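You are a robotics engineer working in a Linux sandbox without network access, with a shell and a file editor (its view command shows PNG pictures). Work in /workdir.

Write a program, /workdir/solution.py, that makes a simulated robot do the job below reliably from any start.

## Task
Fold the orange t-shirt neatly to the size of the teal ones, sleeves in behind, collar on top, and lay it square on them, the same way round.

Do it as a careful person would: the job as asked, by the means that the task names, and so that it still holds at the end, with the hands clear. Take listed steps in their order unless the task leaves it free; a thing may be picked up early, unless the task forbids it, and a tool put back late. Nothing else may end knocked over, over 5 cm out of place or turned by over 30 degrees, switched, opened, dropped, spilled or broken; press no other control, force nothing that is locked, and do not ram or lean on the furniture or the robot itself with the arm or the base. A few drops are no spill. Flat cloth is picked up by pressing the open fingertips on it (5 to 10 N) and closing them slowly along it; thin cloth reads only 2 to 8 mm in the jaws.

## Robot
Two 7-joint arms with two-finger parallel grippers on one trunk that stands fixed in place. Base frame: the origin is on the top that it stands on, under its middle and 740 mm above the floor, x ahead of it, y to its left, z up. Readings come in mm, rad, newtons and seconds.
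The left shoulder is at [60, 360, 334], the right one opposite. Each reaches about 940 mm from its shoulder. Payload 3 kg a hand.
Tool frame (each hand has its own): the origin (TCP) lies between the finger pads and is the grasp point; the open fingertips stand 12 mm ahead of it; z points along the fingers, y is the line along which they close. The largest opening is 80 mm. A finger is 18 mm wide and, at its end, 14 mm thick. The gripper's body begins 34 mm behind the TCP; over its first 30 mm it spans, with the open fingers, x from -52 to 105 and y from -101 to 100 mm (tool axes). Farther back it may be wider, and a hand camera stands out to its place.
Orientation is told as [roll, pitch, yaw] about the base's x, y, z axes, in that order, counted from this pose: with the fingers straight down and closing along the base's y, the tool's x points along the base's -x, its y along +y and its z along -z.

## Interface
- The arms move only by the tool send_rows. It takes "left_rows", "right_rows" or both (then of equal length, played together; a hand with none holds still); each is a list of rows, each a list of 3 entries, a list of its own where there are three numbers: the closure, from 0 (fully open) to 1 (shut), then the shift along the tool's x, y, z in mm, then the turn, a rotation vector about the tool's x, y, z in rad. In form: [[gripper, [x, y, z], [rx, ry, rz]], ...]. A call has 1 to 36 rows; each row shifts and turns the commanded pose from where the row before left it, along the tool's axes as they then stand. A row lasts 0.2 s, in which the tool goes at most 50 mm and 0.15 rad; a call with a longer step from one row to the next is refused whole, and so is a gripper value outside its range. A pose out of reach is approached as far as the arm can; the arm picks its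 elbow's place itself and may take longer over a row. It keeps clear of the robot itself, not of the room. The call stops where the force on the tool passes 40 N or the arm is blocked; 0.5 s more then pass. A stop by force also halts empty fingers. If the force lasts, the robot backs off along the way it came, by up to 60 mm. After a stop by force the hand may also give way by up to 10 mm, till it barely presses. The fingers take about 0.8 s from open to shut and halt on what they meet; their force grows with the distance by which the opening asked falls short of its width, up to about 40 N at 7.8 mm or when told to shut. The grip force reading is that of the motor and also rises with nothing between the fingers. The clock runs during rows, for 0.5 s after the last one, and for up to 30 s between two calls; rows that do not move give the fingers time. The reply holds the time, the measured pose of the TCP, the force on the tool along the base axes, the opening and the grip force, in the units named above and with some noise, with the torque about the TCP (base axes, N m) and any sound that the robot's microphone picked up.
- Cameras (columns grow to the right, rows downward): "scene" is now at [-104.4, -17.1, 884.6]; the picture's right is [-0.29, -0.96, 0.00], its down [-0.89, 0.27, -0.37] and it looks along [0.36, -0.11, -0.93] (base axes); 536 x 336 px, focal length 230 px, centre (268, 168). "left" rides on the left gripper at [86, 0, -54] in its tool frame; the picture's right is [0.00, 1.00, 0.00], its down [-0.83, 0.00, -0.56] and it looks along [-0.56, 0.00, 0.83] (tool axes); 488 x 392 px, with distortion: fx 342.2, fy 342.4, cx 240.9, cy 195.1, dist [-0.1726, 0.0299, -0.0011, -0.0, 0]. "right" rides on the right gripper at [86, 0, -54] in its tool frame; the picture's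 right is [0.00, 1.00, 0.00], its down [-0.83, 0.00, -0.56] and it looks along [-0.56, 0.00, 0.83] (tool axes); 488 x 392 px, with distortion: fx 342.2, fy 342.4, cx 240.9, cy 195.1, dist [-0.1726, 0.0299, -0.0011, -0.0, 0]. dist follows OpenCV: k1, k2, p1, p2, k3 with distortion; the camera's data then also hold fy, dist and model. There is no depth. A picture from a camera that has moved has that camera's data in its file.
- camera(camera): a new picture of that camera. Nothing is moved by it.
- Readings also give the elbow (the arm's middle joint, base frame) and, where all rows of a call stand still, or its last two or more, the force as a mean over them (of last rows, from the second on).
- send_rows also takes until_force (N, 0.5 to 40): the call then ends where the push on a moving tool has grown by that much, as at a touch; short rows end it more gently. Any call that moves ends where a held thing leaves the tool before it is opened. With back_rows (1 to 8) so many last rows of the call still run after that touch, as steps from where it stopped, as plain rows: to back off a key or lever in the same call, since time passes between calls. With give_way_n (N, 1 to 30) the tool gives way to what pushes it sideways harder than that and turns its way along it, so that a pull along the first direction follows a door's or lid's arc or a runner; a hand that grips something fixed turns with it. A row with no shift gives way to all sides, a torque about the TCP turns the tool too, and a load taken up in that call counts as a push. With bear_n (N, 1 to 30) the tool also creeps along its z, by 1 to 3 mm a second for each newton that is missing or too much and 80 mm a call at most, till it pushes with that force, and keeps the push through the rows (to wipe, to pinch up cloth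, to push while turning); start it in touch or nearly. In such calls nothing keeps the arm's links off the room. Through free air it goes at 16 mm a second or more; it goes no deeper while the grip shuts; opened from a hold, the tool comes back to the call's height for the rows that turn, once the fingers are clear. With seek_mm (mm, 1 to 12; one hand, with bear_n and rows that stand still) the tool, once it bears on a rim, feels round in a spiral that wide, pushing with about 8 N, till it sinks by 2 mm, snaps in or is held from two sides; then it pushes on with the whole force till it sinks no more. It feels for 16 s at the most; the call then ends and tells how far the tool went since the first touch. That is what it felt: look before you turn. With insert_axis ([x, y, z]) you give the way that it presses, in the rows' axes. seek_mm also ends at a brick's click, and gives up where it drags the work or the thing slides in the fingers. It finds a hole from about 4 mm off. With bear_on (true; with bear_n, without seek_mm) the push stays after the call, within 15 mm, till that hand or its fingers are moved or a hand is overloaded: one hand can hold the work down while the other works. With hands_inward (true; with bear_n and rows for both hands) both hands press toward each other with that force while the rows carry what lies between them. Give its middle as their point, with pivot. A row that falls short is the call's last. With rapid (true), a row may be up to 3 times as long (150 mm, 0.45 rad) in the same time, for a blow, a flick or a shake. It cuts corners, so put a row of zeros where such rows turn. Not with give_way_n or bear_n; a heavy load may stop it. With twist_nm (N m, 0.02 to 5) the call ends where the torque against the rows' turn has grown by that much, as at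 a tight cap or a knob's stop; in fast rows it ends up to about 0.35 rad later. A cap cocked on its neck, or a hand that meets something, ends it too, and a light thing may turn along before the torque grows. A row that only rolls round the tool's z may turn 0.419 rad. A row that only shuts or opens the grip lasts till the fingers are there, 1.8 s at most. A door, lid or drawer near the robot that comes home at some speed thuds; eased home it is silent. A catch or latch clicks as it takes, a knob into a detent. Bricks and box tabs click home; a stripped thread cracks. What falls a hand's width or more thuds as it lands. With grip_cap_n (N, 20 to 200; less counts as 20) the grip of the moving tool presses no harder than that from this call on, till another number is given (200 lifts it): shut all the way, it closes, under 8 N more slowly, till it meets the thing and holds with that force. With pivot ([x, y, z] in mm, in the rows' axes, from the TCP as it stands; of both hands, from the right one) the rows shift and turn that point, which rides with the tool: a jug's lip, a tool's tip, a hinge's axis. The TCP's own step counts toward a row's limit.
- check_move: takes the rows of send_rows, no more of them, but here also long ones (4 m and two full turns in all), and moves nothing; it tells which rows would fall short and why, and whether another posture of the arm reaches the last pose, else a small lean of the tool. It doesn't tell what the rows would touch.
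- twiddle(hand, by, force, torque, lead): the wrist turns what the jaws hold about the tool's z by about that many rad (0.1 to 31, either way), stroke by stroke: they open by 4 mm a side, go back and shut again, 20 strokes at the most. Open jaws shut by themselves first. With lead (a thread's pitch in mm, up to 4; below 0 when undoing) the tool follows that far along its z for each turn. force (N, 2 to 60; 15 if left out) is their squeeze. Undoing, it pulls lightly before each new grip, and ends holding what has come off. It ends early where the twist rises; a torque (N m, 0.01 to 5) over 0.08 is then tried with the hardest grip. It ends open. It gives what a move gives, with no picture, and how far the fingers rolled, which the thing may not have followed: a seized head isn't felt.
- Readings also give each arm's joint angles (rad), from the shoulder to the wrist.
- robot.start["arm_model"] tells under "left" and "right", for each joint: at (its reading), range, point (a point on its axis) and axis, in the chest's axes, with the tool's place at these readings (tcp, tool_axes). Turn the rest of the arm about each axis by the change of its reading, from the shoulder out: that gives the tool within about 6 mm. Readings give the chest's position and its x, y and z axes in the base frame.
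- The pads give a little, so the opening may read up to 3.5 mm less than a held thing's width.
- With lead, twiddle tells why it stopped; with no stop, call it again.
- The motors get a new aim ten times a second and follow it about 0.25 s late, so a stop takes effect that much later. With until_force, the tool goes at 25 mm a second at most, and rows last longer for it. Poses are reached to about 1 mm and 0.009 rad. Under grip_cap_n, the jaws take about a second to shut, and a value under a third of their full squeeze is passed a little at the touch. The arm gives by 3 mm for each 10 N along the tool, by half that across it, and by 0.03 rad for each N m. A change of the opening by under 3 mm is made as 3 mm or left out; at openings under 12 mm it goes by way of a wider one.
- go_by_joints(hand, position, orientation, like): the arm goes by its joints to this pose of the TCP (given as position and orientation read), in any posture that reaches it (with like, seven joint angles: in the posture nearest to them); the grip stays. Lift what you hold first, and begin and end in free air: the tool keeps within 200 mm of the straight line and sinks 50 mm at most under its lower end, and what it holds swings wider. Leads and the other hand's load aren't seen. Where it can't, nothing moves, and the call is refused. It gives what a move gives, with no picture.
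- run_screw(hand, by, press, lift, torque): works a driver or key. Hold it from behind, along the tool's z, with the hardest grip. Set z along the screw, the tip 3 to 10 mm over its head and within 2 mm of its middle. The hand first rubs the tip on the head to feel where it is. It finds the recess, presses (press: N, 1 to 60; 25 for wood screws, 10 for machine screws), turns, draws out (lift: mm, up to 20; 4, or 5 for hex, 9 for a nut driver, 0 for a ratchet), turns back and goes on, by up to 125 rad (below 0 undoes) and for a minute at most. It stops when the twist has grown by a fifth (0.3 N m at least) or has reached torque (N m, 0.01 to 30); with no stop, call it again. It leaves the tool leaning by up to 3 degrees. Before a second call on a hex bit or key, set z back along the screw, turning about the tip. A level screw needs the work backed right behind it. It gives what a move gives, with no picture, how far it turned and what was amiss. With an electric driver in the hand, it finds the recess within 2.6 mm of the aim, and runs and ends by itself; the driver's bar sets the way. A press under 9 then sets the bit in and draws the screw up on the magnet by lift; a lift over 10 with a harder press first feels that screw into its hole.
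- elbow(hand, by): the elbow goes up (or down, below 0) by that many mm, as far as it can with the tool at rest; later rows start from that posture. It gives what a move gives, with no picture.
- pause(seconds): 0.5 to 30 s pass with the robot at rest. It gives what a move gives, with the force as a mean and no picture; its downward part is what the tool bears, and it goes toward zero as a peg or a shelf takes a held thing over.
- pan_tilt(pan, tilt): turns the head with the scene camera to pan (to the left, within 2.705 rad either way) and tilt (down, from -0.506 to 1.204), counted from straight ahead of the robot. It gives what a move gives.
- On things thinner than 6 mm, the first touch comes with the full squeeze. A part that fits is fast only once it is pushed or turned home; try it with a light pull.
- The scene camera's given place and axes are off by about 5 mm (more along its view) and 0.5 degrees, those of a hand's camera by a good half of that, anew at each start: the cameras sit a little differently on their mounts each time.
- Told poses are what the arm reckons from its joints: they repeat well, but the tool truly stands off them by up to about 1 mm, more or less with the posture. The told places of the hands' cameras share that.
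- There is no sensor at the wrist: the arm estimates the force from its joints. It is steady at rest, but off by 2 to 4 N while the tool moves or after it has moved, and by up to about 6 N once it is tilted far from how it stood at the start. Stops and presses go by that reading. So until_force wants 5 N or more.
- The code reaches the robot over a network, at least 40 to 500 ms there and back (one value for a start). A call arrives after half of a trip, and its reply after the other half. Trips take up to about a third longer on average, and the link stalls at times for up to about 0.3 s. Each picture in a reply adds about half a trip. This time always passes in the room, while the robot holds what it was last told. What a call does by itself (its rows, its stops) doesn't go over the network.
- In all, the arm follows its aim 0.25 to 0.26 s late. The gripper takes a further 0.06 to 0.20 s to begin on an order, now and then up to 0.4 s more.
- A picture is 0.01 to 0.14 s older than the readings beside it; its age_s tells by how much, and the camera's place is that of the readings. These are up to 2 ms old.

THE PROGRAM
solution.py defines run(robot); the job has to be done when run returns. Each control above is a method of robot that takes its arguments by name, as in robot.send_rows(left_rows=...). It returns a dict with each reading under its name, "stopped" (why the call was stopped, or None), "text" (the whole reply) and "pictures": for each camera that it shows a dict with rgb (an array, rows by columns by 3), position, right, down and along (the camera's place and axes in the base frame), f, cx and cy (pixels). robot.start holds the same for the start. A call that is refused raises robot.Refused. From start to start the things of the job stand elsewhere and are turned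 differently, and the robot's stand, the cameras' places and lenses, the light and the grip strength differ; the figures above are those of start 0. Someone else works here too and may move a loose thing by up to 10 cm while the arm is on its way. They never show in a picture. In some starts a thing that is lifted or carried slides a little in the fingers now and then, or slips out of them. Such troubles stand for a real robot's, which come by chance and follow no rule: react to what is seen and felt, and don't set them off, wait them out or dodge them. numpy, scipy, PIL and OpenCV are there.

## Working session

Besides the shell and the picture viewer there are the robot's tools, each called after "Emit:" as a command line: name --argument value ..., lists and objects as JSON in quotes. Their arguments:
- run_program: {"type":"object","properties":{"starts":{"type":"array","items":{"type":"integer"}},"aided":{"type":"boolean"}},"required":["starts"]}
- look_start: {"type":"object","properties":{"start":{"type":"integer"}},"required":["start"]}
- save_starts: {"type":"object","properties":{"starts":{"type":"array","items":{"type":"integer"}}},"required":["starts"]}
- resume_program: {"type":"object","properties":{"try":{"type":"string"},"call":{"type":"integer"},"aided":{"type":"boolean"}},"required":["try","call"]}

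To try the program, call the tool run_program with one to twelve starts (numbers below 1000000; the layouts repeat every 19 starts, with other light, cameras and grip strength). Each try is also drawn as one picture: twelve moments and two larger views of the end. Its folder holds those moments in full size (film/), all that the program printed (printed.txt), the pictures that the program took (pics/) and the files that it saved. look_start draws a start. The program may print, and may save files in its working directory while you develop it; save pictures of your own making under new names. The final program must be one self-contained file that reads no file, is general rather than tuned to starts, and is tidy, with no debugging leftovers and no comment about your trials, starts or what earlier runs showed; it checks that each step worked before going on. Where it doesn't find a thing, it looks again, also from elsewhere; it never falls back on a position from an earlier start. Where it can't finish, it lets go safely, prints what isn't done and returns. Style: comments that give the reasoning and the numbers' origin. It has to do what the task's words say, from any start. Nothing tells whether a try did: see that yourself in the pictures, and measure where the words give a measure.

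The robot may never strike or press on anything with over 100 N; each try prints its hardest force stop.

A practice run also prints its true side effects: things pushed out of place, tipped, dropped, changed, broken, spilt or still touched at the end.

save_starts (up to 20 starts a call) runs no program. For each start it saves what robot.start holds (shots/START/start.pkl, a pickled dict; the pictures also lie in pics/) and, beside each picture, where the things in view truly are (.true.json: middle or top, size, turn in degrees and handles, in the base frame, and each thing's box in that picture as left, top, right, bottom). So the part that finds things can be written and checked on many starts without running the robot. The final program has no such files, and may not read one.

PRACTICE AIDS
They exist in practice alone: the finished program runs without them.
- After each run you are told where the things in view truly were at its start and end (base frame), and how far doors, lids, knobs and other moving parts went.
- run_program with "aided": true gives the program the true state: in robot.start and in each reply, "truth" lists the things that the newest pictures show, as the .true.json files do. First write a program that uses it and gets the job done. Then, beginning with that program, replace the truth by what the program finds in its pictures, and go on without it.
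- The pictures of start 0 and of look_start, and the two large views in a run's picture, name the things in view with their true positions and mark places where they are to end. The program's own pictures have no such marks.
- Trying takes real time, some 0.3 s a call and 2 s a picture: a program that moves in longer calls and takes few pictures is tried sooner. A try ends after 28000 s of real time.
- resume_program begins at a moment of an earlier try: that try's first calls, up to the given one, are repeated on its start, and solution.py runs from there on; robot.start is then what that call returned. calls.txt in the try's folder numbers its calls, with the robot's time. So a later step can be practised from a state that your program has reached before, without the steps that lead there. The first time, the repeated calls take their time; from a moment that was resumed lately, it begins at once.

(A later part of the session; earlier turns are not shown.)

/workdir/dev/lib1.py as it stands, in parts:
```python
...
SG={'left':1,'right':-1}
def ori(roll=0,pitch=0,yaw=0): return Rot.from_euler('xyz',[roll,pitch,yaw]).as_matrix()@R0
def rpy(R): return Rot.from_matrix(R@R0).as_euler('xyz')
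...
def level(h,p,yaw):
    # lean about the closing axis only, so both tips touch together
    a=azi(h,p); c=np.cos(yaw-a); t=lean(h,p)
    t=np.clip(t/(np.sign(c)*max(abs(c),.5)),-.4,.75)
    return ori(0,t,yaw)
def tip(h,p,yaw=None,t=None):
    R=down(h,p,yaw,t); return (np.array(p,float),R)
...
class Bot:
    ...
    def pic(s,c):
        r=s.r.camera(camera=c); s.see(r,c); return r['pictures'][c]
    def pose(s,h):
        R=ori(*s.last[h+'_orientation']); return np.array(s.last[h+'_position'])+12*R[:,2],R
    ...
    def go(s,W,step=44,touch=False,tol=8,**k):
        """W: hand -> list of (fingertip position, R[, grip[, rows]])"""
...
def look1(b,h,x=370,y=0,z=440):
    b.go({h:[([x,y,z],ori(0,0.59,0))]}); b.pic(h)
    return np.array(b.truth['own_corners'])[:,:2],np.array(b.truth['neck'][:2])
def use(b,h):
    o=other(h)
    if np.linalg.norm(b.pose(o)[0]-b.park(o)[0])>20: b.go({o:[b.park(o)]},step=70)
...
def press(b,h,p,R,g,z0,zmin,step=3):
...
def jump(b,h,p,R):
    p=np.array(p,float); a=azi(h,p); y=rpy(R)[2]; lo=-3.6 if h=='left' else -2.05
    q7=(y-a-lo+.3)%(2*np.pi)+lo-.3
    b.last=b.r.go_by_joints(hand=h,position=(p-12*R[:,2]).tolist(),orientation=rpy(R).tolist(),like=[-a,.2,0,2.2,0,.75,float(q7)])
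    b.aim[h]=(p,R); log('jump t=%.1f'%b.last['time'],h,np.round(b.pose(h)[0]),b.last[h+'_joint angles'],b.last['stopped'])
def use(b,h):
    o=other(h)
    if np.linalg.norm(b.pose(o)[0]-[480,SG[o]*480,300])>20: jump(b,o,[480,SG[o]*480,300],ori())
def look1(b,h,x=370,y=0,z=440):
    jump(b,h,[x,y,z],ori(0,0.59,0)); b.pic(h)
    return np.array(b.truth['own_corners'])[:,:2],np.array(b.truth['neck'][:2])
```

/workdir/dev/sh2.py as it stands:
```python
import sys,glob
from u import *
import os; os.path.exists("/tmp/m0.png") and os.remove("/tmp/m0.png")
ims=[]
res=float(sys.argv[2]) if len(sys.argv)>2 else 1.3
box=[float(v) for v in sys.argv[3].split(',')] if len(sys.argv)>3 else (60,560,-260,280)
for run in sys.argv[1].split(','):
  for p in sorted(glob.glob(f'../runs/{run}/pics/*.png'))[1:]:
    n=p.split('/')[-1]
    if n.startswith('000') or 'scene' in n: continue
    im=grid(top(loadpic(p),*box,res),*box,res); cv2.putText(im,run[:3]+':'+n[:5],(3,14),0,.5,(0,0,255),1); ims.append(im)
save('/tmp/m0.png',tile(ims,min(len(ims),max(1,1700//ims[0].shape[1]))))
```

```bash
cd /workdir; cat runs/025_start13/log.txt | cut -c1-170; ls runs/025_start13/pics; cd dev; python3 sh2.py 025_start13 .9 100,520,-40,680
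```

```text
jump t=175.6 left [480. 480. 300.] [-0.26, -0.309, -0.017, 2.459, -0.005, 0.991, -0.271] None
jump t=181.1 right [331. -79. 120.] [-0.915, 1.3, 1.569, 2.635, -1.443, 1.332, -1.433] None
t=182.6 r=3 n=4 r [329.3 -72.5  17. ] e1 F[-0.1, -0.1, 0.2] g60.2 el[-0.8  1.3  1.3  2.6 -1.7  1.2 -1.4] 
t=183.7 r=7 n=2 r [329.4 -72.3  10.5] e2 F[-0.5, 0.9, 4.5] g60.1 el[-0.8  1.4  1.2  2.6 -1.7  1.2 -1.4] 
t=186.0 r=18 n=1 r [330.2 -71.9  10.6] e2 F[0.6, 1.0, 4.8] g7.8 el[-0.8  1.3  1.2  2.6 -1.7  1.2 -1.4] 
t=190.3 r=31 n=18 r [157.2  98.7  12.1] e2 F[0.6, -2.0, 2.9] g7.4 el[-0.1  1.4  1.3  2.3 -1.7  1.3  0.7] 
t=192.5 r=21 n=20 r [194.6 205.2  13.3] e177 F[1.2, -1.6, 0.5] g7.3 el[ 0.2  1.4  1.3  2.  -1.6  1.2  1.2] 
SHORT ["right hand out of reach, approached as far as the arm can: row 8 (row 8: the arm would meet the robot's body; short by 7.0 mm and 0.035 rad)"] {'right': (array([3
ABORT short
086_left.json
086_left.png
096_scene.json
096_scene.pngTraceback (most recent call last):
  File "/workdir/dev/sh2.py", line 12, in <module>
    save('/tmp/m0.png',tile(ims,min(len(ims),max(1,1700//ims[0].shape[1]))))
                                                         ~~~^^^
IndexError: list index out of range
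```

```bash
cd /workdir; tail -3 runs/025_start13/calls.txt; python3 - <<'E'
s=open('dev/lib1.py').read()
s=s.replace("lo=-3.6 if h=='left' else -2.05","lo=-3.648").replace("q7=(y-a-lo+.3)","q7=(SG[h]*(y-a)-lo+.28)").replace("+lo-.3","+lo-.28").replace("like=[-a,","like=[-SG[h]*a,")
open('dev/lib1.py','w').write(s)
E
cat > dev/e14.py <<'E'
def job(robot):
    b=Bot(robot); h='right'
    x,R=b.pose(h); y0=rpy(R)[2]; d0=np.array([-np.sin(y0),np.cos(y0)])
    b.go({h:[(None,None,.3),(x+[30,0,90],None)]},tol=30)
    h='left'; use(b,h)
    look1(b,h,y=170,z=400)
    R=level(h,x,y0)
    p=x[:2]+d0*5
    jump(b,h,[*p,120],R)
    press(b,h,p,R,.25,11,2)
    c=p-d0*85; C=np.array([300,484.]); d=np.array([np.sin(.38),np.cos(.38)]); c1=C-d*240; W=[]
    for f in np.linspace(0,1,9)[1:]:
        y=y0+(-.38-y0)*f; q=c+(c1-c)*f+85*np.array([-np.sin(y),np.cos(y)])
        W.append(tip(h,[*q,16],y))
    b.go({h:W},step=30); b.pic('scene')
    e=C+d*85
    b.go({h:[tip(h,[*(C-d*140),60],-.38),tip(h,[*(C-d*90),85],-.38),tip(h,[*(C-d*30),72],-.38)]},step=25); b.pic('scene')
    b.go({h:[tip(h,[*e,58],-.38),(None,None,.3),tip(h,[*e,150],-.38)]},step=25)
    b.go({h:[([420,480,380],ori(0,.75,0))]},tol=50); b.pic(h)
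E
cat dev/lib1.py dev/e14.py > solution.py
```

```text
65 190.3 s send_rows
66 192.5 s send_rows
67 192.7 s camera
```

Emit:
resume_program --try "025_start13" --call 66 --aided true

```text
start 13: the program ran to its end; ended at 212 s after 10 calls; force stops 0; side effects: kite tee is still touched; picture: runs/026_start13/film.png
truly, at the start (base frame, mm): orange t-shirt middle [288.0, 42.0, 22.0], its own corners (two of the hem, then the upper outer ends) [[326.0, 82.0, 3.0], [286.0, 35.0, 2.0], [234.0, 87.0, 1.0], [371.0, -49.0, 2.0]], the middle of its top edge [258.0, -8.0, 2.0], 22% lying open; folded teal t-shirt middle [300.0, 484.0, 31.0], turned 68.0 degrees; folded teal t-shirt middle [290.0, 480.0, 10.0], turned 66.0 degrees
truly, at the end (base frame, mm): orange t-shirt middle [236.0, 165.0, 14.0], its own corners (two of the hem, then the upper outer ends) [[290.0, 200.0, 29.0], [252.0, 180.0, 26.0], [237.0, 155.0, 13.0], [237.0, 120.0, 13.0]], the middle of its top edge [311.0, 225.0, 2.0], 26% lying open; folded teal t-shirt middle [290.0, 480.0, 10.0], turned 66.0 degrees; folded teal t-shirt middle [300.0, 484.0, 31.0], turned 68.0 degrees; soap box middle [-150.0, 500.0, 17.0], turned 81.0 degrees
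```

```bash
cd /workdir; cat runs/026_start13/log.txt | cut -c1-170; ls runs/026_start13/pics; cd dev; python3 sh2.py 026_start13 .9 100,520,-40,680
```

```text
t=194.6 r=17 n=4 r [224.5 204.5 103.3] e1 F[0.3, 0.8, -0.6] g56.5 el[ 0.1  1.4  1.4  2.  -1.4  1.4  1.1] 
jump t=198.2 right [ 480. -480.  300.] [-0.272, -0.309, -0.005, 2.457, -0.002, 0.993, -0.278] None
jump t=201.2 left [370. 170. 400.] [1.03, -0.293, -0.56, 2.117, 0.134, 1.787, 0.531] None
pic left [[307, 185, 29], [273, 160, 28], [255, 132, 14], [256, 98, 14]] [326.0, 210.0, 2.0] 0.27 50.0
jump t=205.7 left [191. 208. 119.] [2.065, 0.175, -0.728, 2.721, 2.78, -0.574, -0.569] None
t=207.2 r=6 n=4 l [191.6 208.4  19.5] e1 F[-0.5, -0.4, 1.7] g59.8 el[ 1.8  0.5 -0.4  2.6  2.8 -0.3 -0.5] 
t=208.2 r=10 n=2 l [190.7 208.6  12.2] e1 F[0.5, 0.0, 5.6] g59.9 el[ 1.8  0.6 -0.4  2.6  2.8 -0.3 -0.5] 
t=210.4 r=22 n=1 l [189.8 208.5  12.3] e2 F[0.2, -1.2, 7.3] g7.7 el[ 1.8  0.6 -0.4  2.6  2.8 -0.3 -0.5] 
t=212.0 r=19 n=20 l [193.  223.3  16.4] e127 F[-0.3, -3.8, 10.4] g7.3 el[ 0.7  0.6  0.2  2.5  2.8 -0.6 -1.1] 
SHORT ['left hand out of reach, approached as far as the arm can: row 5 (row 5: joint 5, 6 at its end (1 is at the shoulder); short by 3.0 mm and 0.105 rad)'] {'left': (a
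ABORT short
100_left.json
100_left.png
107_scene.json
107_scene.pngTraceback (most recent call last):
  File "/workdir/dev/sh2.py", line 12, in <module>
    save('/tmp/m0.png',tile(ims,min(len(ims),max(1,1700//ims[0].shape[1]))))
                                                         ~~~^^^
IndexError: list index out of range
```

```bash
cd /workdir; cat > dev/lib2.py <<'E'
import time
import numpy as np, cv2
from scipy.spatial.transform import Rotation as Rot
R0=np.diag([-1.,1.,-1.])
SG={'left':1,'right':-1}
def ori(roll=0,pitch=0,yaw=0): return Rot.from_euler('xyz',[roll,pitch,yaw]).as_matrix()@R0
def rpy(R): return Rot.from_matrix(R@R0).as_euler('xyz')
def log(*a):
    with open('log.txt','a') as f: print(*a,file=f)
SH={'left':np.array([60.,360]),'right':np.array([60.,-360])}
def other(h): return 'left' if h=='right' else 'right'
def V(*a): return np.array(a,float)
def unit(v): v=np.array(v,float); return v/np.linalg.norm(v)
def ang(v): return float(np.arctan2(v[1],v[0]))
def way(a): return V(np.cos(a),np.sin(a))
def wrap(a): return (a+np.pi)%(2*np.pi)-np.pi
def turn(d,t): return Rot.from_rotvec(t*V(-d[1],d[0],0)).as_matrix()
def posture(h,p,R):
    f=V(*p)-219*R[:,2]-[*SH[h],334]; a=ang(f); lean=np.arctan2(-R[:2,2]@way(a),-R[2,2])
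    r=np.hypot(f[0],f[1])-88*np.cos(lean); z=f[2]+88*np.sin(lean); D=np.hypot(r,z); A,B=326.6,392.8
    ac=lambda c: np.arccos(np.clip(c,-1,1))
    q4=np.pi+.467-ac((A*A+B*B-D*D)/(2*A*B)); q2=np.pi/2-np.arctan2(z,r)-ac((A*A+D*D-B*B)/(2*A*D))-.255
    U=turn(way(a),-lean)@R; yaw=ang(-U[:,0])
    q7=wrap(SG[h]*(yaw-a)+.785)-.785
    return [float(v) for v in (-SG[h]*a,q2,0,q4,0,np.pi-q2-q4-lean,q7)]
def ease(h,p,R,axis=None):
    """least lean that keeps the elbow from folding shut"""
    d=unit(V(*p[:2])-SH[h])
    if axis is not None:
        n=V(-axis[1],axis[0]); d=n*np.sign(n@d)
    for t in np.arange(0,.8,.05):
        Q=turn(d,t)@R
        if posture(h,p,Q)[3]<2.9: break
    return Q
class Short(Exception): pass
class Bot:
    def __init__(s,robot):
        s.r=robot; s.last=robot.start; s.truth=None
        s.grip={h:(1. if s.gap(h)<20 else 1-s.gap(h)/80) for h in SG}; s.aim={h:s.pose(h) for h in SG}
    def gap(s,h): return s.last[h+'_finger_gap']
    def see(s,r,c):
        for t in r.get('truth') or []:
            if 'orange' in t['name']: s.truth=t; log('pic',c,[[int(x) for x in p] for p in t['own_corners']],t['neck'],t['lies_open'],t['top_z'])
            if 'teal' in t['name'] and t['centre'][2]>20: s.pile=t
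    def pic(s,c):
        r=s.r.camera(camera=c); s.see(r,c); return r['pictures'][c]
    def pose(s,h):
        R=ori(*s.last[h+'_orientation']); return np.array(s.last[h+'_position'])+12*R[:,2],R
    def rows(s,h,path,start):
        p,R=start; p=p-12*R[:,2]; out=[]
        for q,Q,g in path:
            q=q-12*Q[:,2]
            out.append([float(np.clip(g,0,1)),(R.T@(q-p)).tolist(),Rot.from_matrix(R.T@Q).as_rotvec().tolist()]); p,R=q,Q
        return out
    def paths(s,W,step):
        cur={h:(*s.aim[h],s.grip[h]) for h in W}; P={h:[] for h in W}
        for i in range(len(next(iter(W.values())))):
            n=1;G={}
            for h in W:
                p,R,g=cur[h]; q,Q,c,m=(list(W[h][i])+[None]*3)[:4]
                q=p if q is None else np.array(q,float); Q=R if Q is None else Q; c=g if c is None else c
                w=Rot.from_matrix(R.T@Q).as_rotvec(); G[h]=(p,R,q,w,g,c)
                n=max(n,m or 1,int(np.ceil(np.linalg.norm(q-p)/step)),int(np.ceil(np.linalg.norm(w)/(.14*max(1,step/46))))); cur[h]=(q,Q,c)
            for h,(p,R,q,w,g,c) in G.items(): P[h]+=[(p+(q-p)*j/n,R@Rot.from_rotvec(w*j/n).as_matrix(),g+(c-g)*j/n) for j in range(1,n+1)]
        return P
    def can(s,W):
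        P=s.paths(W,1e4); r=s.r.check_move(**{h+'_rows':s.rows(h,P[h],s.aim[h]) for h in W})
        ok='every row is in reach' in r['text']
        if not ok: log('CANT',r['text'][:300].replace('\n',' '))
        return ok
    def go(s,W,step=44,tol=9,**k):
        P=s.paths(W,step); rows={h:s.rows(h,P[h],s.aim[h]) for h in W}; n=len(P[next(iter(W))])
        if step>48: k['rapid']=True
        for i in range(0,n,36):
            t=time.time(); L=s.last=s.r.send_rows(**{h+'_rows':r[i:i+36] for h,r in rows.items()},**k)
            j=min(i+36,n)-1; err={h:np.linalg.norm(s.pose(h)[0]-P[h][j][0]) for h in W}
            log('t=%.1f r=%.0f n=%d'%(L['time'],time.time()-t,j+1-i),*['%s %s e%.0f F%.0f g%.1f q%s'%(h[0],np.round(s.pose(h)[0]),err[h],L[h+'_ft_force'][2],s.gap(h),np.round(L[h+'_joint angles'],1)) for h in W],(L['stopped'] or '')[:70])
            for h in W: s.aim[h]=P[h][j][:2]; s.grip[h]=P[h][j][2]
            if L['stopped'] or max(err.values())>tol:
                for h in W: s.aim[h]=s.pose(h)
                log('SHORT',[l[:200] for l in L['text'].split('\n') if 'short' in l])
                raise Short(L['stopped'] or 'short')
    def jump(s,h,p,R):
        p=V(*p); s.last=s.r.go_by_joints(hand=h,position=(p-12*R[:,2]).tolist(),orientation=rpy(R).tolist(),like=posture(h,p,R))
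        s.aim[h]=(p,R); log('jump t=%.1f'%s.last['time'],h,np.round(s.pose(h)[0]),np.round(s.last[h+'_joint angles'],1),s.last['stopped'] or '')
    def park(s,h):
        p=V(500,SG[h]*480,300)
        if np.linalg.norm(s.pose(h)[0]-p)>20: s.jump(h,p,ori(0,0,-SG[h]*.5))
    def pinch(s,pts,gap=32,z0=1,zmin=-3,step=2.5):
        """pts: hand -> (xy,R); hands already hover over the points"""
        g=1-gap/80
        z={h:z0+9*abs(R[2,0])+(gap/2+7)*abs(R[2,1]) for h,(p,R) in pts.items()}
        s.go({h:[([*p,z[h]+40],R,g),([*p,z[h]+13],R)] for h,(p,R) in pts.items()})
        f0={h:s.last[h+'_ft_force'][2] for h in pts}
        try:
            s.go({h:[([*p,z[h]],R,g,2),(None,)] for h,(p,R) in pts.items()})
            for k in range(int((z0-zmin)/step+.5)):
                light={h:s.last[h+'_ft_force'][2]-f0[h]<2.5 for h in pts}
                if not any(light.values()): break
                s.go({h:[(s.aim[h][0]-[0,0,step*light[h]],),(None,)] for h in pts})
        except Short: pass
        for k in range(3):
            try: s.go({h:[(None,None,1)] for h in pts},tol=12)
            except Short: pass
            if max(s.gap(h) for h in pts)<15: break
        if min(s.gap(h) for h in pts)<1: raise Short('empty')
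    def look(s,h,x=370,y=0,z=440):
        s.park(other(h)); s.jump(h,[x,y,z],ori(0,0.59,0)); s.pic(h)
        return np.array(s.truth['own_corners'])[:,:2],np.array(s.truth['neck'][:2])
def arc(p,R,d,Lf,z1,t1=.6,loss=10):
    p=V(*p); d=V(*d); c=p+d*Lf; L=Lf-loss; a1=np.pi-np.arcsin(min(z1/L,.9)); out=[]
    for f in np.linspace(0,1,7)[1:]:
        a=a1*f; r=Lf-loss*f; out.append(([*(c-d*r*np.cos(a)),3*(1-f)+r*np.sin(a)],turn(d,t1*f)@R))
    return out
def drop(w,d,R,gap=36):
    x=V(*w[0]); d=V(*d,0); return [(None,None,1-gap/80),(x+d*25+[0,0,25],),(x+d*35+[0,0,90],R)]
def run(robot):
    try: job(robot)
    except Short as e: log('ABORT',e); robot.camera(camera='scene')
E
cat > dev/e15.py <<'E'
def job(robot):
    b=Bot(robot); h='right'; R=ori()
    b.jump(h,[450,12,110],R); b.pinch({h:((450,12),R)},gap=40)
    b.go({h:[([455,12,10],),([570,12,8],),(None,None,.5),([570,12,90],)]},step=25)
    for sg in (-1,1):
        h='left' if sg<0 else 'right'; d=(0,-sg)
        cs,nk=b.look(h,x=400); yc=12
        c=max(cs[2:],key=lambda c:c[1]*sg); p=c+[30,-sg*26]
        b.jump(h,[*p,110],R); b.pinch({h:(p,R)})
        W=arc(p,R,d,abs(p[1]-yc)-84,42,.65,14)
        b.go({h:W+drop(W[-1],d,R)},step=35)
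    b.look(h,x=400)
E
cat dev/lib2.py dev/e15.py > solution.py
```

```text
(no output)
```

Emit:
resume_program --try "011_start13" --call 25 --aided true

```text
start 13: the program ran to its end; ended at 132 s after 23 calls; force stops 0; side effects: none; picture: runs/027_start13/film.png
truly, at the start (base frame, mm): orange t-shirt middle [288.0, 42.0, 22.0], its own corners (two of the hem, then the upper outer ends) [[326.0, 82.0, 3.0], [286.0, 35.0, 2.0], [234.0, 87.0, 1.0], [371.0, -49.0, 2.0]], the middle of its top edge [258.0, -8.0, 2.0], 22% lying open; folded teal t-shirt middle [300.0, 484.0, 31.0], turned 68.0 degrees; folded teal t-shirt middle [290.0, 480.0, 10.0], turned 66.0 degrees
truly, at the end (base frame, mm): orange t-shirt middle [418.0, 19.0, -17.0], its own corners (two of the hem, then the upper outer ends) [[503.0, 174.0, -132.0], [496.0, -129.0, -137.0], [352.0, 62.0, 15.0], [347.0, 6.0, 40.0]], the middle of its top edge [251.0, 21.0, 2.0], 36% lying open; folded teal t-shirt middle [300.0, 484.0, 31.0], turned 68.0 degrees; folded teal t-shirt middle [290.0, 480.0, 10.0], turned 66.0 degrees
```

```bash
cd /workdir; cat runs/027_start13/log.txt | cut -c1-130; tail -2 runs/027_start13/calls.txt; cd dev; python3 sh2.py 027_start13 1.1 160,560,-260,280
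```

```text
jump t=78.1 right [450.  12. 110.] [ 0.7  0.3  0.   2.3 -0.   0.6  0.8] 
t=79.3 r=2 n=3 r [451.  12.  14.] e1 F-1 g40.4 q[ 0.7  0.5  0.   2.2 -0.   0.4  0.8] 
t=80.5 r=4 n=3 r [451.  12.   3.] e2 F4 g40.4 q[ 0.7  0.6  0.   2.2 -0.   0.3  0.8] 
t=86.2 r=28 n=1 r [451.  13.   3.] e2 F4 g3.8 q[ 0.7  0.6  0.   2.2 -0.   0.4  0.8] 
t=89.5 r=18 n=11 r [569.  12.  90.] e1 F-1 g39.8 q[ 0.6  0.6  0.   1.9 -0.   0.7  0.6] 
jump t=92.2 right [ 500. -480.  301.] [-0.3 -0.2 -0.   2.4 -0.   1.  -0.8] 
jump t=95.1 left [400.  -0. 440.] [-0.2  0.2  0.9  1.6  0.3  1.8  0.8] 
pic left [[504, 157, -166], [505, -121, -170], [327, -209, 6], [334, 236, 5]] [248.0, 16.0, 3.0] 0.6 23.0
jump t=98.1 left [ 358. -183.  110.] [ 1.1  0.5  0.   2.  -0.   0.7  1.1] 
t=99.3 r=3 n=3 l [ 358. -183.   14.] e1 F0 g31.8 q[ 1.1  0.7  0.   1.9 -0.   0.5  1.1] 
t=100.6 r=5 n=3 l [ 358. -184.    3.] e2 F4 g31.8 q[ 1.1  0.7  0.   1.9 -0.   0.5  1.1] 
t=106.2 r=28 n=1 l [ 358. -184.    3.] e2 F5 g4.0 q[ 1.1  0.7  0.   1.9 -0.   0.5  1.1] 
t=111.2 r=28 n=20 l [358.  51. 132.] e1 F-1 g36.2 q[ 0.1  0.   0.7  2.6 -0.   0.5  0.8] 
jump t=114.2 left [500. 480. 300.] [-0.3 -0.2 -0.   2.4 -0.   1.  -0.8] 
jump t=117.1 right [400.   0. 440.] [-0.1  0.1  0.9  1.6  0.3  1.8  0.7] 
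pic right [[503, 157, -166], [500, -139, -133], [351, 59, 17], [334, 236, 5]] [248.0, 15.0, 2.0] 0.48 29.0
jump t=120.1 right [364. 210. 109.] [ 1.1  0.6  0.   1.8 -0.   0.7  1.1] 
t=121.3 r=2 n=3 r [364. 210.  14.] e0 F1 g32.3 q[ 1.1  0.8  0.   1.8 -0.   0.6  1.1] 
t=122.6 r=6 n=3 r [364. 210.   2.] e1 F4 g32.3 q[ 1.1  0.8  0.   1.8 -0.   0.6  1.1] 
t=124.2 r=9 n=1 r [365. 210.   2.] e2 F3 g2.3 q[ 1.1  0.8  0.   1.8 -0.   0.6  1.1] 
t=129.3 r=26 n=20 r [364. -30. 132.] e1 F-1 g36.2 q[ 0.3  0.1  0.5  2.6 -0.1  0.5  0.9] 
jump t=131.9 right [400.  -0. 440.] [-0.1  0.1  0.9  1.6  0.3  1.9  0.7] 
pic right [[503, 174, -132], [496, -129, -137], [352, 62, 15], [347, 6, 40]] [251.0, 21.0, 2.0] 0.36 47.0
47 131.9 s go_by_joints
48 132.0 s camera
```

View /tmp/m0.png

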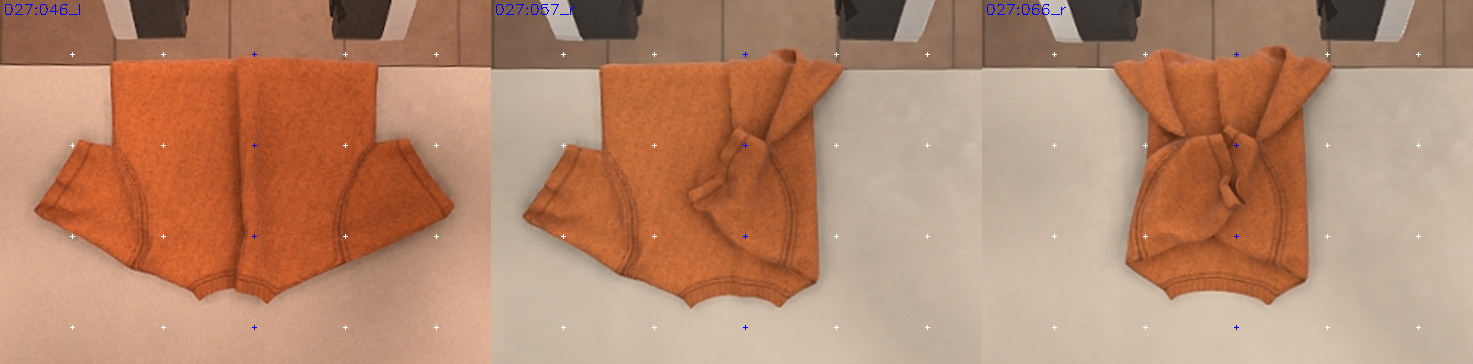

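```bash
cd /workdir; ls; ls dev runs; cat dev/lib2.py
```

```text
dev
pics
runs
shots
solution.py
start0
dev:
e1.py
e10.py
e11.py
e12.py
e13.py
e14.py
e15.py
e2.py
e3.py
e4.py
e5.py
e6.py
e7.py
e8.py
e9.py
kin.py
lib0.py
lib1.py
lib2.py
raw.py
sh2.py
sheet.py
u.py

runs:
002_start1
003_start0
004_start0
004_start14
004_start4
004_start7
005_start1
005_start10
005_start11
005_start13
005_start15
005_start16
005_start17
005_start18
005_start2
005_start3
005_start6
005_start8
006_start17
007_start17
008_start1
008_start11
008_start13
008_start17
008_start3
008_start8
009_start1
009_start11
009_start13
009_start2
009_start3
009_start8
010_start1
010_start11
010_start13
010_start2
010_start3
010_start8
011_start13
012_start13
013_start13
014_start13
015_start13
016_start13
017_start13
018_start13
019_start13
020_start13
021_start13
022_start13
023_start13
024_start13
025_start13
026_start13
027_start13
import time
import numpy as np, cv2
from scipy.spatial.transform import Rotation as Rot
R0=np.diag([-1.,1.,-1.])
SG={'left':1,'right':-1}
def ori(roll=0,pitch=0,yaw=0): return Rot.from_euler('xyz',[roll,pitch,yaw]).as_matrix()@R0
def rpy(R): return Rot.from_matrix(R@R0).as_euler('xyz')
def log(*a):
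    with open('log.txt','a') as f: print(*a,file=f)
SH={'left':np.array([60.,360]),'right':np.array([60.,-360])}
def other(h): return 'left' if h=='right' else 'right'
def V(*a): return np.array(a,float)
def unit(v): v=np.array(v,float); return v/np.linalg.norm(v)
def ang(v): return float(np.arctan2(v[1],v[0]))
def way(a): return V(np.cos(a),np.sin(a))
def wrap(a): return (a+np.pi)%(2*np.pi)-np.pi
def turn(d,t): return Rot.from_rotvec(t*V(-d[1],d[0],0)).as_matrix()
def posture(h,p,R):
    f=V(*p)-219*R[:,2]-[*SH[h],334]; a=ang(f); lean=np.arctan2(-R[:2,2]@way(a),-R[2,2])
    r=np.hypot(f[0],f[1])-88*np.cos(lean); z=f[2]+88*np.sin(lean); D=np.hypot(r,z); A,B=326.6,392.8
    ac=lambda c: np.arccos(np.clip(c,-1,1))
    q4=np.pi+.467-ac((A*A+B*B-D*D)/(2*A*B)); q2=np.pi/2-np.arctan2(z,r)-ac((A*A+D*D-B*B)/(2*A*D))-.255
    U=turn(way(a),-lean)@R; yaw=ang(-U[:,0])
    q7=wrap(SG[h]*(yaw-a)+.785)-.785
    return [float(v) for v in (-SG[h]*a,q2,0,q4,0,np.pi-q2-q4-lean,q7)]
def ease(h,p,R,axis=None):
    """least lean that keeps the elbow from folding shut"""
    d=unit(V(*p[:2])-SH[h])
    if axis is not None:
        n=V(-axis[1],axis[0]); d=n*np.sign(n@d)
    for t in np.arange(0,.8,.05):
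        Q=turn(d,t)@R
        if posture(h,p,Q)[3]<2.9: break
    return Q
class Short(Exception): pass
class Bot:
    def __init__(s,robot):
        s.r=robot; s.last=robot.start; s.truth=None
        s.grip={h:(1. if s.gap(h)<20 else 1-s.gap(h)/80) for h in SG}; s.aim={h:s.pose(h) for h in SG}
    def gap(s,h): return s.last[h+'_finger_gap']
    def see(s,r,c):
        for t in r.get('truth') or []:
            if 'orange' in t['name']: s.truth=t; log('pic',c,[[int(x) for x in p] for p in t['own_corners']],t['neck'],t['lies_open'],t['top_z'])
            if 'teal' in t['name'] and t['centre'][2]>20: s.pile=t
    def pic(s,c):
        r=s.r.camera(camera=c); s.see(r,c); return r['pictures'][c]
    def pose(s,h):
        R=ori(*s.last[h+'_orientation']); return np.array(s.last[h+'_position'])+12*R[:,2],R
    def rows(s,h,path,start):
        p,R=start; p=p-12*R[:,2]; out=[]
        for q,Q,g in path:
            q=q-12*Q[:,2]
            out.append([float(np.clip(g,0,1)),(R.T@(q-p)).tolist(),Rot.from_matrix(R.T@Q).as_rotvec().tolist()]); p,R=q,Q
        return out
    def paths(s,W,step):
        cur={h:(*s.aim[h],s.grip[h]) for h in W}; P={h:[] for h in W}
        for i in range(len(next(iter(W.values())))):
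            n=1;G={}
            for h in W:
                p,R,g=cur[h]; q,Q,c,m=(list(W[h][i])+[None]*3)[:4]
                q=p if q is None else np.array(q,float); Q=R if Q is None else Q; c=g if c is None else c
                w=Rot.from_matrix(R.T@Q).as_rotvec(); G[h]=(p,R,q,w,g,c)
                n=max(n,m or 1,int(np.ceil(np.linalg.norm(q-p)/step)),int(np.ceil(np.linalg.norm(w)/(.14*max(1,step/46))))); cur[h]=(q,Q,c)
            for h,(p,R,q,w,g,c) in G.items(): P[h]+=[(p+(q-p)*j/n,R@Rot.from_rotvec(w*j/n).as_matrix(),g+(c-g)*j/n) for j in range(1,n+1)]
        return P
    def can(s,W):
        P=s.paths(W,1e4); r=s.r.check_move(**{h+'_rows':s.rows(h,P[h],s.aim[h]) for h in W})
        ok='every row is in reach' in r['text']
        if not ok: log('CANT',r['text'][:300].replace('\n',' '))
        return ok
    def go(s,W,step=44,tol=9,**k):
        P=s.paths(W,step); rows={h:s.rows(h,P[h],s.aim[h]) for h in W}; n=len(P[next(iter(W))])
        if step>48: k['rapid']=True
        for i in range(0,n,36):
            t=time.time(); L=s.last=s.r.send_rows(**{h+'_rows':r[i:i+36] for h,r in rows.items()},**k)
            j=min(i+36,n)-1; err={h:np.linalg.norm(s.pose(h)[0]-P[h][j][0]) for h in W}
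            log('t=%.1f r=%.0f n=%d'%(L['time'],time.time()-t,j+1-i),*['%s %s e%.0f F%.0f g%.1f q%s'%(h[0],np.round(s.pose(h)[0]),err[h],L[h+'_ft_force'][2],s.gap(h),np.round(L[h+'_joint angles'],1)) for h in W],(L['stopped'] or '')[:70])
            for h in W: s.aim[h]=P[h][j][:2]; s.grip[h]=P[h][j][2]
            if L['stopped'] or max(err.values())>tol:
                for h in W: s.aim[h]=s.pose(h)
                log('SHORT',[l[:200] for l in L['text'].split('\n') if 'short' in l])
                raise Short(L['stopped'] or 'short')
    def jump(s,h,p,R):
        p=V(*p); s.last=s.r.go_by_joints(hand=h,position=(p-12*R[:,2]).tolist(),orientation=rpy(R).tolist(),like=posture(h,p,R))
        s.aim[h]=(p,R); log('jump t=%.1f'%s.last['time'],h,np.round(s.pose(h)[0]),np.round(s.last[h+'_joint angles'],1),s.last['stopped'] or '')
    def park(s,h):
        p=V(500,SG[h]*480,300)
        if np.linalg.norm(s.pose(h)[0]-p)>20: s.jump(h,p,ori(0,0,-SG[h]*.5))
    def pinch(s,pts,gap=32,z0=1,zmin=-3,step=2.5):
        """pts: hand -> (xy,R); hands already hover over the points"""
        g=1-gap/80
        z={h:z0+9*abs(R[2,0])+(gap/2+7)*abs(R[2,1]) for h,(p,R) in pts.items()}
        s.go({h:[([*p,z[h]+40],R,g),([*p,z[h]+13],R)] for h,(p,R) in pts.items()})
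        f0={h:s.last[h+'_ft_force'][2] for h in pts}
        try:
            s.go({h:[([*p,z[h]],R,g,2),(None,)] for h,(p,R) in pts.items()})
            for k in range(int((z0-zmin)/step+.5)):
                light={h:s.last[h+'_ft_force'][2]-f0[h]<2.5 for h in pts}
                if not any(light.values()): break
                s.go({h:[(s.aim[h][0]-[0,0,step*light[h]],),(None,)] for h in pts})
        except Short: pass
        for k in range(3):
            try: s.go({h:[(None,None,1)] for h in pts},tol=12)
            except Short: pass
            if max(s.gap(h) for h in pts)<15: break
        if min(s.gap(h) for h in pts)<1: raise Short('empty')
    def look(s,h,x=370,y=0,z=440):
        s.park(other(h)); s.jump(h,[x,y,z],ori(0,0.59,0)); s.pic(h)
        return np.array(s.truth['own_corners'])[:,:2],np.array(s.truth['neck'][:2])
def arc(p,R,d,Lf,z1,t1=.6,loss=10):
    p=V(*p); d=V(*d); c=p+d*Lf; L=Lf-loss; a1=np.pi-np.arcsin(min(z1/L,.9)); out=[]
    for f in np.linspace(0,1,7)[1:]:
        a=a1*f; r=Lf-loss*f; out.append(([*(c-d*r*np.cos(a)),3*(1-f)+r*np.sin(a)],turn(d,t1*f)@R))
    return out
def drop(w,d,R,gap=36):
    x=V(*w[0]); d=V(*d,0); return [(None,None,1-gap/80),(x+d*25+[0,0,25],),(x+d*35+[0,0,90],R)]
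def run(robot):
    try: job(robot)
    except Short as e: log('ABORT',e); robot.camera(camera='scene')
```

```bash
cd /workdir; cat dev/e7.py; echo ------; cat dev/e15.py; echo -----; cat dev/u.py; cat dev/sh2.py
```

```text
def look(b,x=350):
    b.go({'left':[b.park('left')],'right':[([x,-20,440],ori(0,0.59,0))]})
    b.pic('right')
    cs=np.array(b.truth['own_corners'])[:,:2]; return cs,np.array(b.truth['neck'][:2])
def run(robot):
    try: job(robot)
    except Short as e: log('ABORT',e); robot.camera(camera='scene')
def job(robot):
    b=Bot(robot); b.see(robot.start,'start')
    b.last=robot.pan_tilt(pan=0,tilt=1.15)
    var={226:0,256:1,316:0,271:1,288:0,295:1,223:0,272:1}[int(b.truth['centre'][0])]
    log('var',var)
    h='left'; o='right'
    for k in range(3):
        T=b.truth; c=np.array(T['own_corners'][3]); m=np.array(T['centre']); d=unit((m-c)[:2])
        b.go({o:[b.park(o)]})
        p=c[:2]+d*(7+2*k)
        try:
            b.pinch({h:(p,level(h,p,near_yaw(h,p,ang(d)+np.pi/2)))},hover=100)
            b.go({h:[([*p,100],None),tip(h,[320,-100,580],t=-.3),(None,None,None,2)]}); break
        except Short: b.go({h:[([400,200,300],ori(),0.5)]}); b.pic('scene')
    b.go({h:[tip(h,[310,-160,510],t=-.2),tip(h,[330,280,60])]},step=40)
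    b.go({o:[([330,-90,400],ori(0,0.59,0))]}); b.pic(o)
    cs=np.array(b.truth['own_corners']); m=np.array(b.truth['centre'])
    c=cs[2]; d=unit((m-c)[:2]); p=c[:2]+d*14
    b.pinch({o:(p,level(o,p,near_yaw(o,p,ang(d)+np.pi/2)))})
    def two(pts,rel=False,yaw=.9,**k): b.go({h:[tip(h,[x,sg*w,z],-sg*yaw) for x,w,z in pts]+(b.release(h,[pts[-1][0],sg*pts[-1][1],pts[-1][2]]) if rel else []) for h,sg in SG.items()},**k)
    two([(400,200,350),(420,245,450)])
    b.pic('scene')
    two([(560,245,400),(560,245,150),(400,245,60),(270,245,25)],rel=True,step=40)
    cs,nk=look(b)
    def side(a,c): return {'left':a,'right':c} if a[1]>c[1] else {'left':c,'right':a}
    w=120
    P={h:nk+[36,sg*w] for h,sg in SG.items()}
    b.pinch({h:(p,level(h,p,-SG[h]*1.1)) for h,p in P.items()},g=.6,thick=4,via={h:[tip(h,[330,sg*170,200],-sg*1.1)] for h,sg in SG.items()})
    if var==0: two([(nk[0]+30,w,40),(110,w,30),(105,w,12)],rel=True,yaw=1.3,step=30)
    else:
        two([(400,w,300),(520,w,400),(550,w,150),(400,w,60),(110,w,30),(105,w,12)],rel=True,yaw=1.3,step=40)
    cs,nk=look(b)
    hm=(cs[0]+cs[1])/2; up=unit(nk-hm); e=np.array([up[1],-up[0]]); log('dims',np.linalg.norm(nk-hm),np.linalg.norm(cs[0]-cs[1]),np.linalg.norm(cs[2]-cs[3]))
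    if b.truth['lies_open']<.8: raise Short('not flat')
    for h,sg in SG.items():
        b.go({other(h):[b.park(other(h))]})
        for hem,S in enumerate((side(cs[2],cs[3]),side(cs[0],cs[1]))):
            c=S[h]
            p=c-e*sg*14+up*(max(18,c[0]-478) if hem else -12); u=(p-hm)@e; D=2*(abs(u)-90); q=p-e*sg*D
            y0=azi(h,p) if not hem else 0
            b.pinch({h:(p,level(h,p,y0))},via={h:[tip(h,[330,sg*200,160],y0)]})
            W=[]
            for f in (.1,.3,.5,.7,.9,1):
                x=p+(q-p)*f; W.append(tip(h,[*x,6+10*f+0.62*D/2*np.sin(np.pi*f)**.8],y0))
            b.go({h:W+b.release(h,W[-1][0])},step=35)
    cs,nk=look(b)
    hm=(cs[0]+cs[1])/2; up=unit(nk-hm); e=np.array([up[1],-up[0]])
    P={h:nk-up*24+e*75*sg for h,sg in SG.items()}; a=ang(-up)
    Y={'left':a-np.pi/2,'right':a+np.pi/2}
    b.pinch({h:(p,level(h,p,Y[h])) for h,p in P.items()},thick=6,g=.4,via={h:[tip(h,[300,sg*120,200],Y[h])] for h,sg in SG.items()})
    D=2*(215-30)
    W={h:[tip(h,[*(p-up*D*f),10+16*f+0.75*D/2*np.sin(np.pi*f)**.8],Y[h]) for f in (.1,.3,.5,.7,.9,1)] for h,p in P.items()}
    b.go({h:w+b.release(h,w[-1][0]) for h,w in W.items()},step=35)
    look(b); b.pic('scene')
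------
def job(robot):
    b=Bot(robot); h='right'; R=ori()
    b.jump(h,[450,12,110],R); b.pinch({h:((450,12),R)},gap=40)
    b.go({h:[([455,12,10],),([570,12,8],),(None,None,.5),([570,12,90],)]},step=25)
    for sg in (-1,1):
        h='left' if sg<0 else 'right'; d=(0,-sg)
        cs,nk=b.look(h,x=400); yc=12
        c=max(cs[2:],key=lambda c:c[1]*sg); p=c+[30,-sg*26]
        b.jump(h,[*p,110],R); b.pinch({h:(p,R)})
        W=arc(p,R,d,abs(p[1]-yc)-84,42,.65,14)
        b.go({h:W+drop(W[-1],d,R)},step=35)
    b.look(h,x=400)
-----
import numpy as np, cv2, pickle, json
def project(cam,P):
    P=np.asarray(P,float); d=P-np.array(cam['position'])
    x=d@np.array(cam['right']); y=d@np.array(cam['down']); z=d@np.array(cam['along'])
    zz=np.maximum(z,1e-3); x=x/zz; y=y/zz
    r2=x*x+y*y
    if 'dist' in cam:
        k1,k2,p1,p2,k3=cam['dist']; k=1+k1*r2+k2*r2*r2+k3*r2**3
        x,y=x*k+2*p1*x*y+p2*(r2+2*x*x), y*k+p1*(r2+2*y*y)+2*p2*x*y
    u=cam['cx']+cam['f']*x; v=cam['cy']+cam.get('fy',cam['f'])*y
    bad=(z<1)|(r2>(1.3 if 'dist' in cam else 9))
    return np.stack([np.where(bad,-1e4,u),np.where(bad,-1e4,v)],-1)
def top(cam,x0,x1,y0,y1,res=2.0,z=0):
    xs=np.arange(x1,x0,-res); ys=np.arange(y1,y0,-res)
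    X,Y=np.meshgrid(xs,ys,indexing='ij')
    uv=project(cam,np.stack([X,Y,np.full_like(X,z)],-1)).astype(np.float32)
    return cv2.remap(cam['rgb'],uv[...,0],uv[...,1],cv2.INTER_CUBIC)
def grid(im,x0,x1,y0,y1,res,step=100):
    im=im.copy()
    for x in range(int(np.ceil(x0/step))*step,int(x1),step):
        r=int((x1-x)/res); 
        for y in range(int(np.ceil(y0/step))*step,int(y1),step):
            c=int((y1-y)/res); cv2.drawMarker(im,(c,r),(0,0,255) if (x==0 or y==0) else (255,255,255),cv2.MARKER_CROSS,4,1)
    return im
def loadpic(path):
    cam=json.load(open(path.replace('.png','.json')))
    cam['rgb']=cv2.imread(path)[...,::-1].copy()
    return cam
def save(p,im): cv2.imwrite(p,np.ascontiguousarray(im[...,::-1]))
def tile(ims,n):
    ims=list(ims)
    while len(ims)%n: ims.append(ims[0]*0)
    return np.vstack([np.hstack(ims[j:j+n]) for j in range(0,len(ims),n)])
import sys,glob
from u import *
import os; os.path.exists("/tmp/m0.png") and os.remove("/tmp/m0.png")
ims=[]
res=float(sys.argv[2]) if len(sys.argv)>2 else 1.3
box=[float(v) for v in sys.argv[3].split(',')] if len(sys.argv)>3 else (60,560,-260,280)
for run in sys.argv[1].split(','):
  for p in sorted(glob.glob(f'../runs/{run}/pics/*.png'))[1:]:
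    n=p.split('/')[-1]
    if n.startswith('000') or 'scene' in n: continue
    im=grid(top(loadpic(p),*box,res),*box,res); cv2.putText(im,run[:3]+':'+n[:5],(3,14),0,.5,(0,0,255),1); ims.append(im)
save('/tmp/m0.png',tile(ims,min(len(ims),max(1,1700//ims[0].shape[1]))))
```

```bash
cd /workdir; ls runs/027_start13 runs/027_start13/pics runs/010_start1 runs/010_start1/pics; cat runs/027_start13/printed.txt | head -30; cat shots/13/pics/000_scene.true.json | head -80
```

```text
runs/010_start1:
calls.txt
film
film.png
log.txt
pics
printed.txt
solution.py

runs/010_start1/pics:
000_left.json
000_left.png
000_right.json
000_right.png
000_scene.json
000_scene.png
013_right.json
013_right.png
019_scene.json
019_scene.png

runs/027_start13:
calls.txt
film
film.png
log.txt
pics
printed.txt
solution.py

runs/027_start13/pics:
035_right.json
035_right.png
046_left.json
046_left.png
057_right.json
057_right.png
066_right.json
066_right.png
{"time_s": 0.0, "things": [{"name": "orange t-shirt", "centre": [288.0, 42.0, 22.0], "corners": [[384.0, 99.0, 15.0], [250.0, 129.0, 16.0], [200.0, -26.0, 11.0], [382.0, -46.0, 5.0]], "top_z": 65.0, "own_corners": [[326.0, 82.0, 3.0], [286.0, 35.0, 2.0], [234.0, 87.0, 1.0], [371.0, -49.0, 2.0]], "lies_open": 0.22, "neck": [258.0, -8.0, 2.0], "box": [277, 142, 322, 185]}, {"name": "folded teal t-shirt", "centre": [300.0, 484.0, 31.0], "size": [189.0, 229.0, 21.0], "yaw": 68.0, "tilt": 0, "foot_top_z": [21.0, 42.0], "box": [196, 107, 240, 143]}, {"name": "folded teal t-shirt", "centre": [290.0, 480.0, 10.0], "size": [189.0, 229.0, 21.0], "yaw": 66.0, "tilt": 0, "foot_top_z": [-2.0, 22.0], "box": [221, 127, 241, 145]}]}
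```

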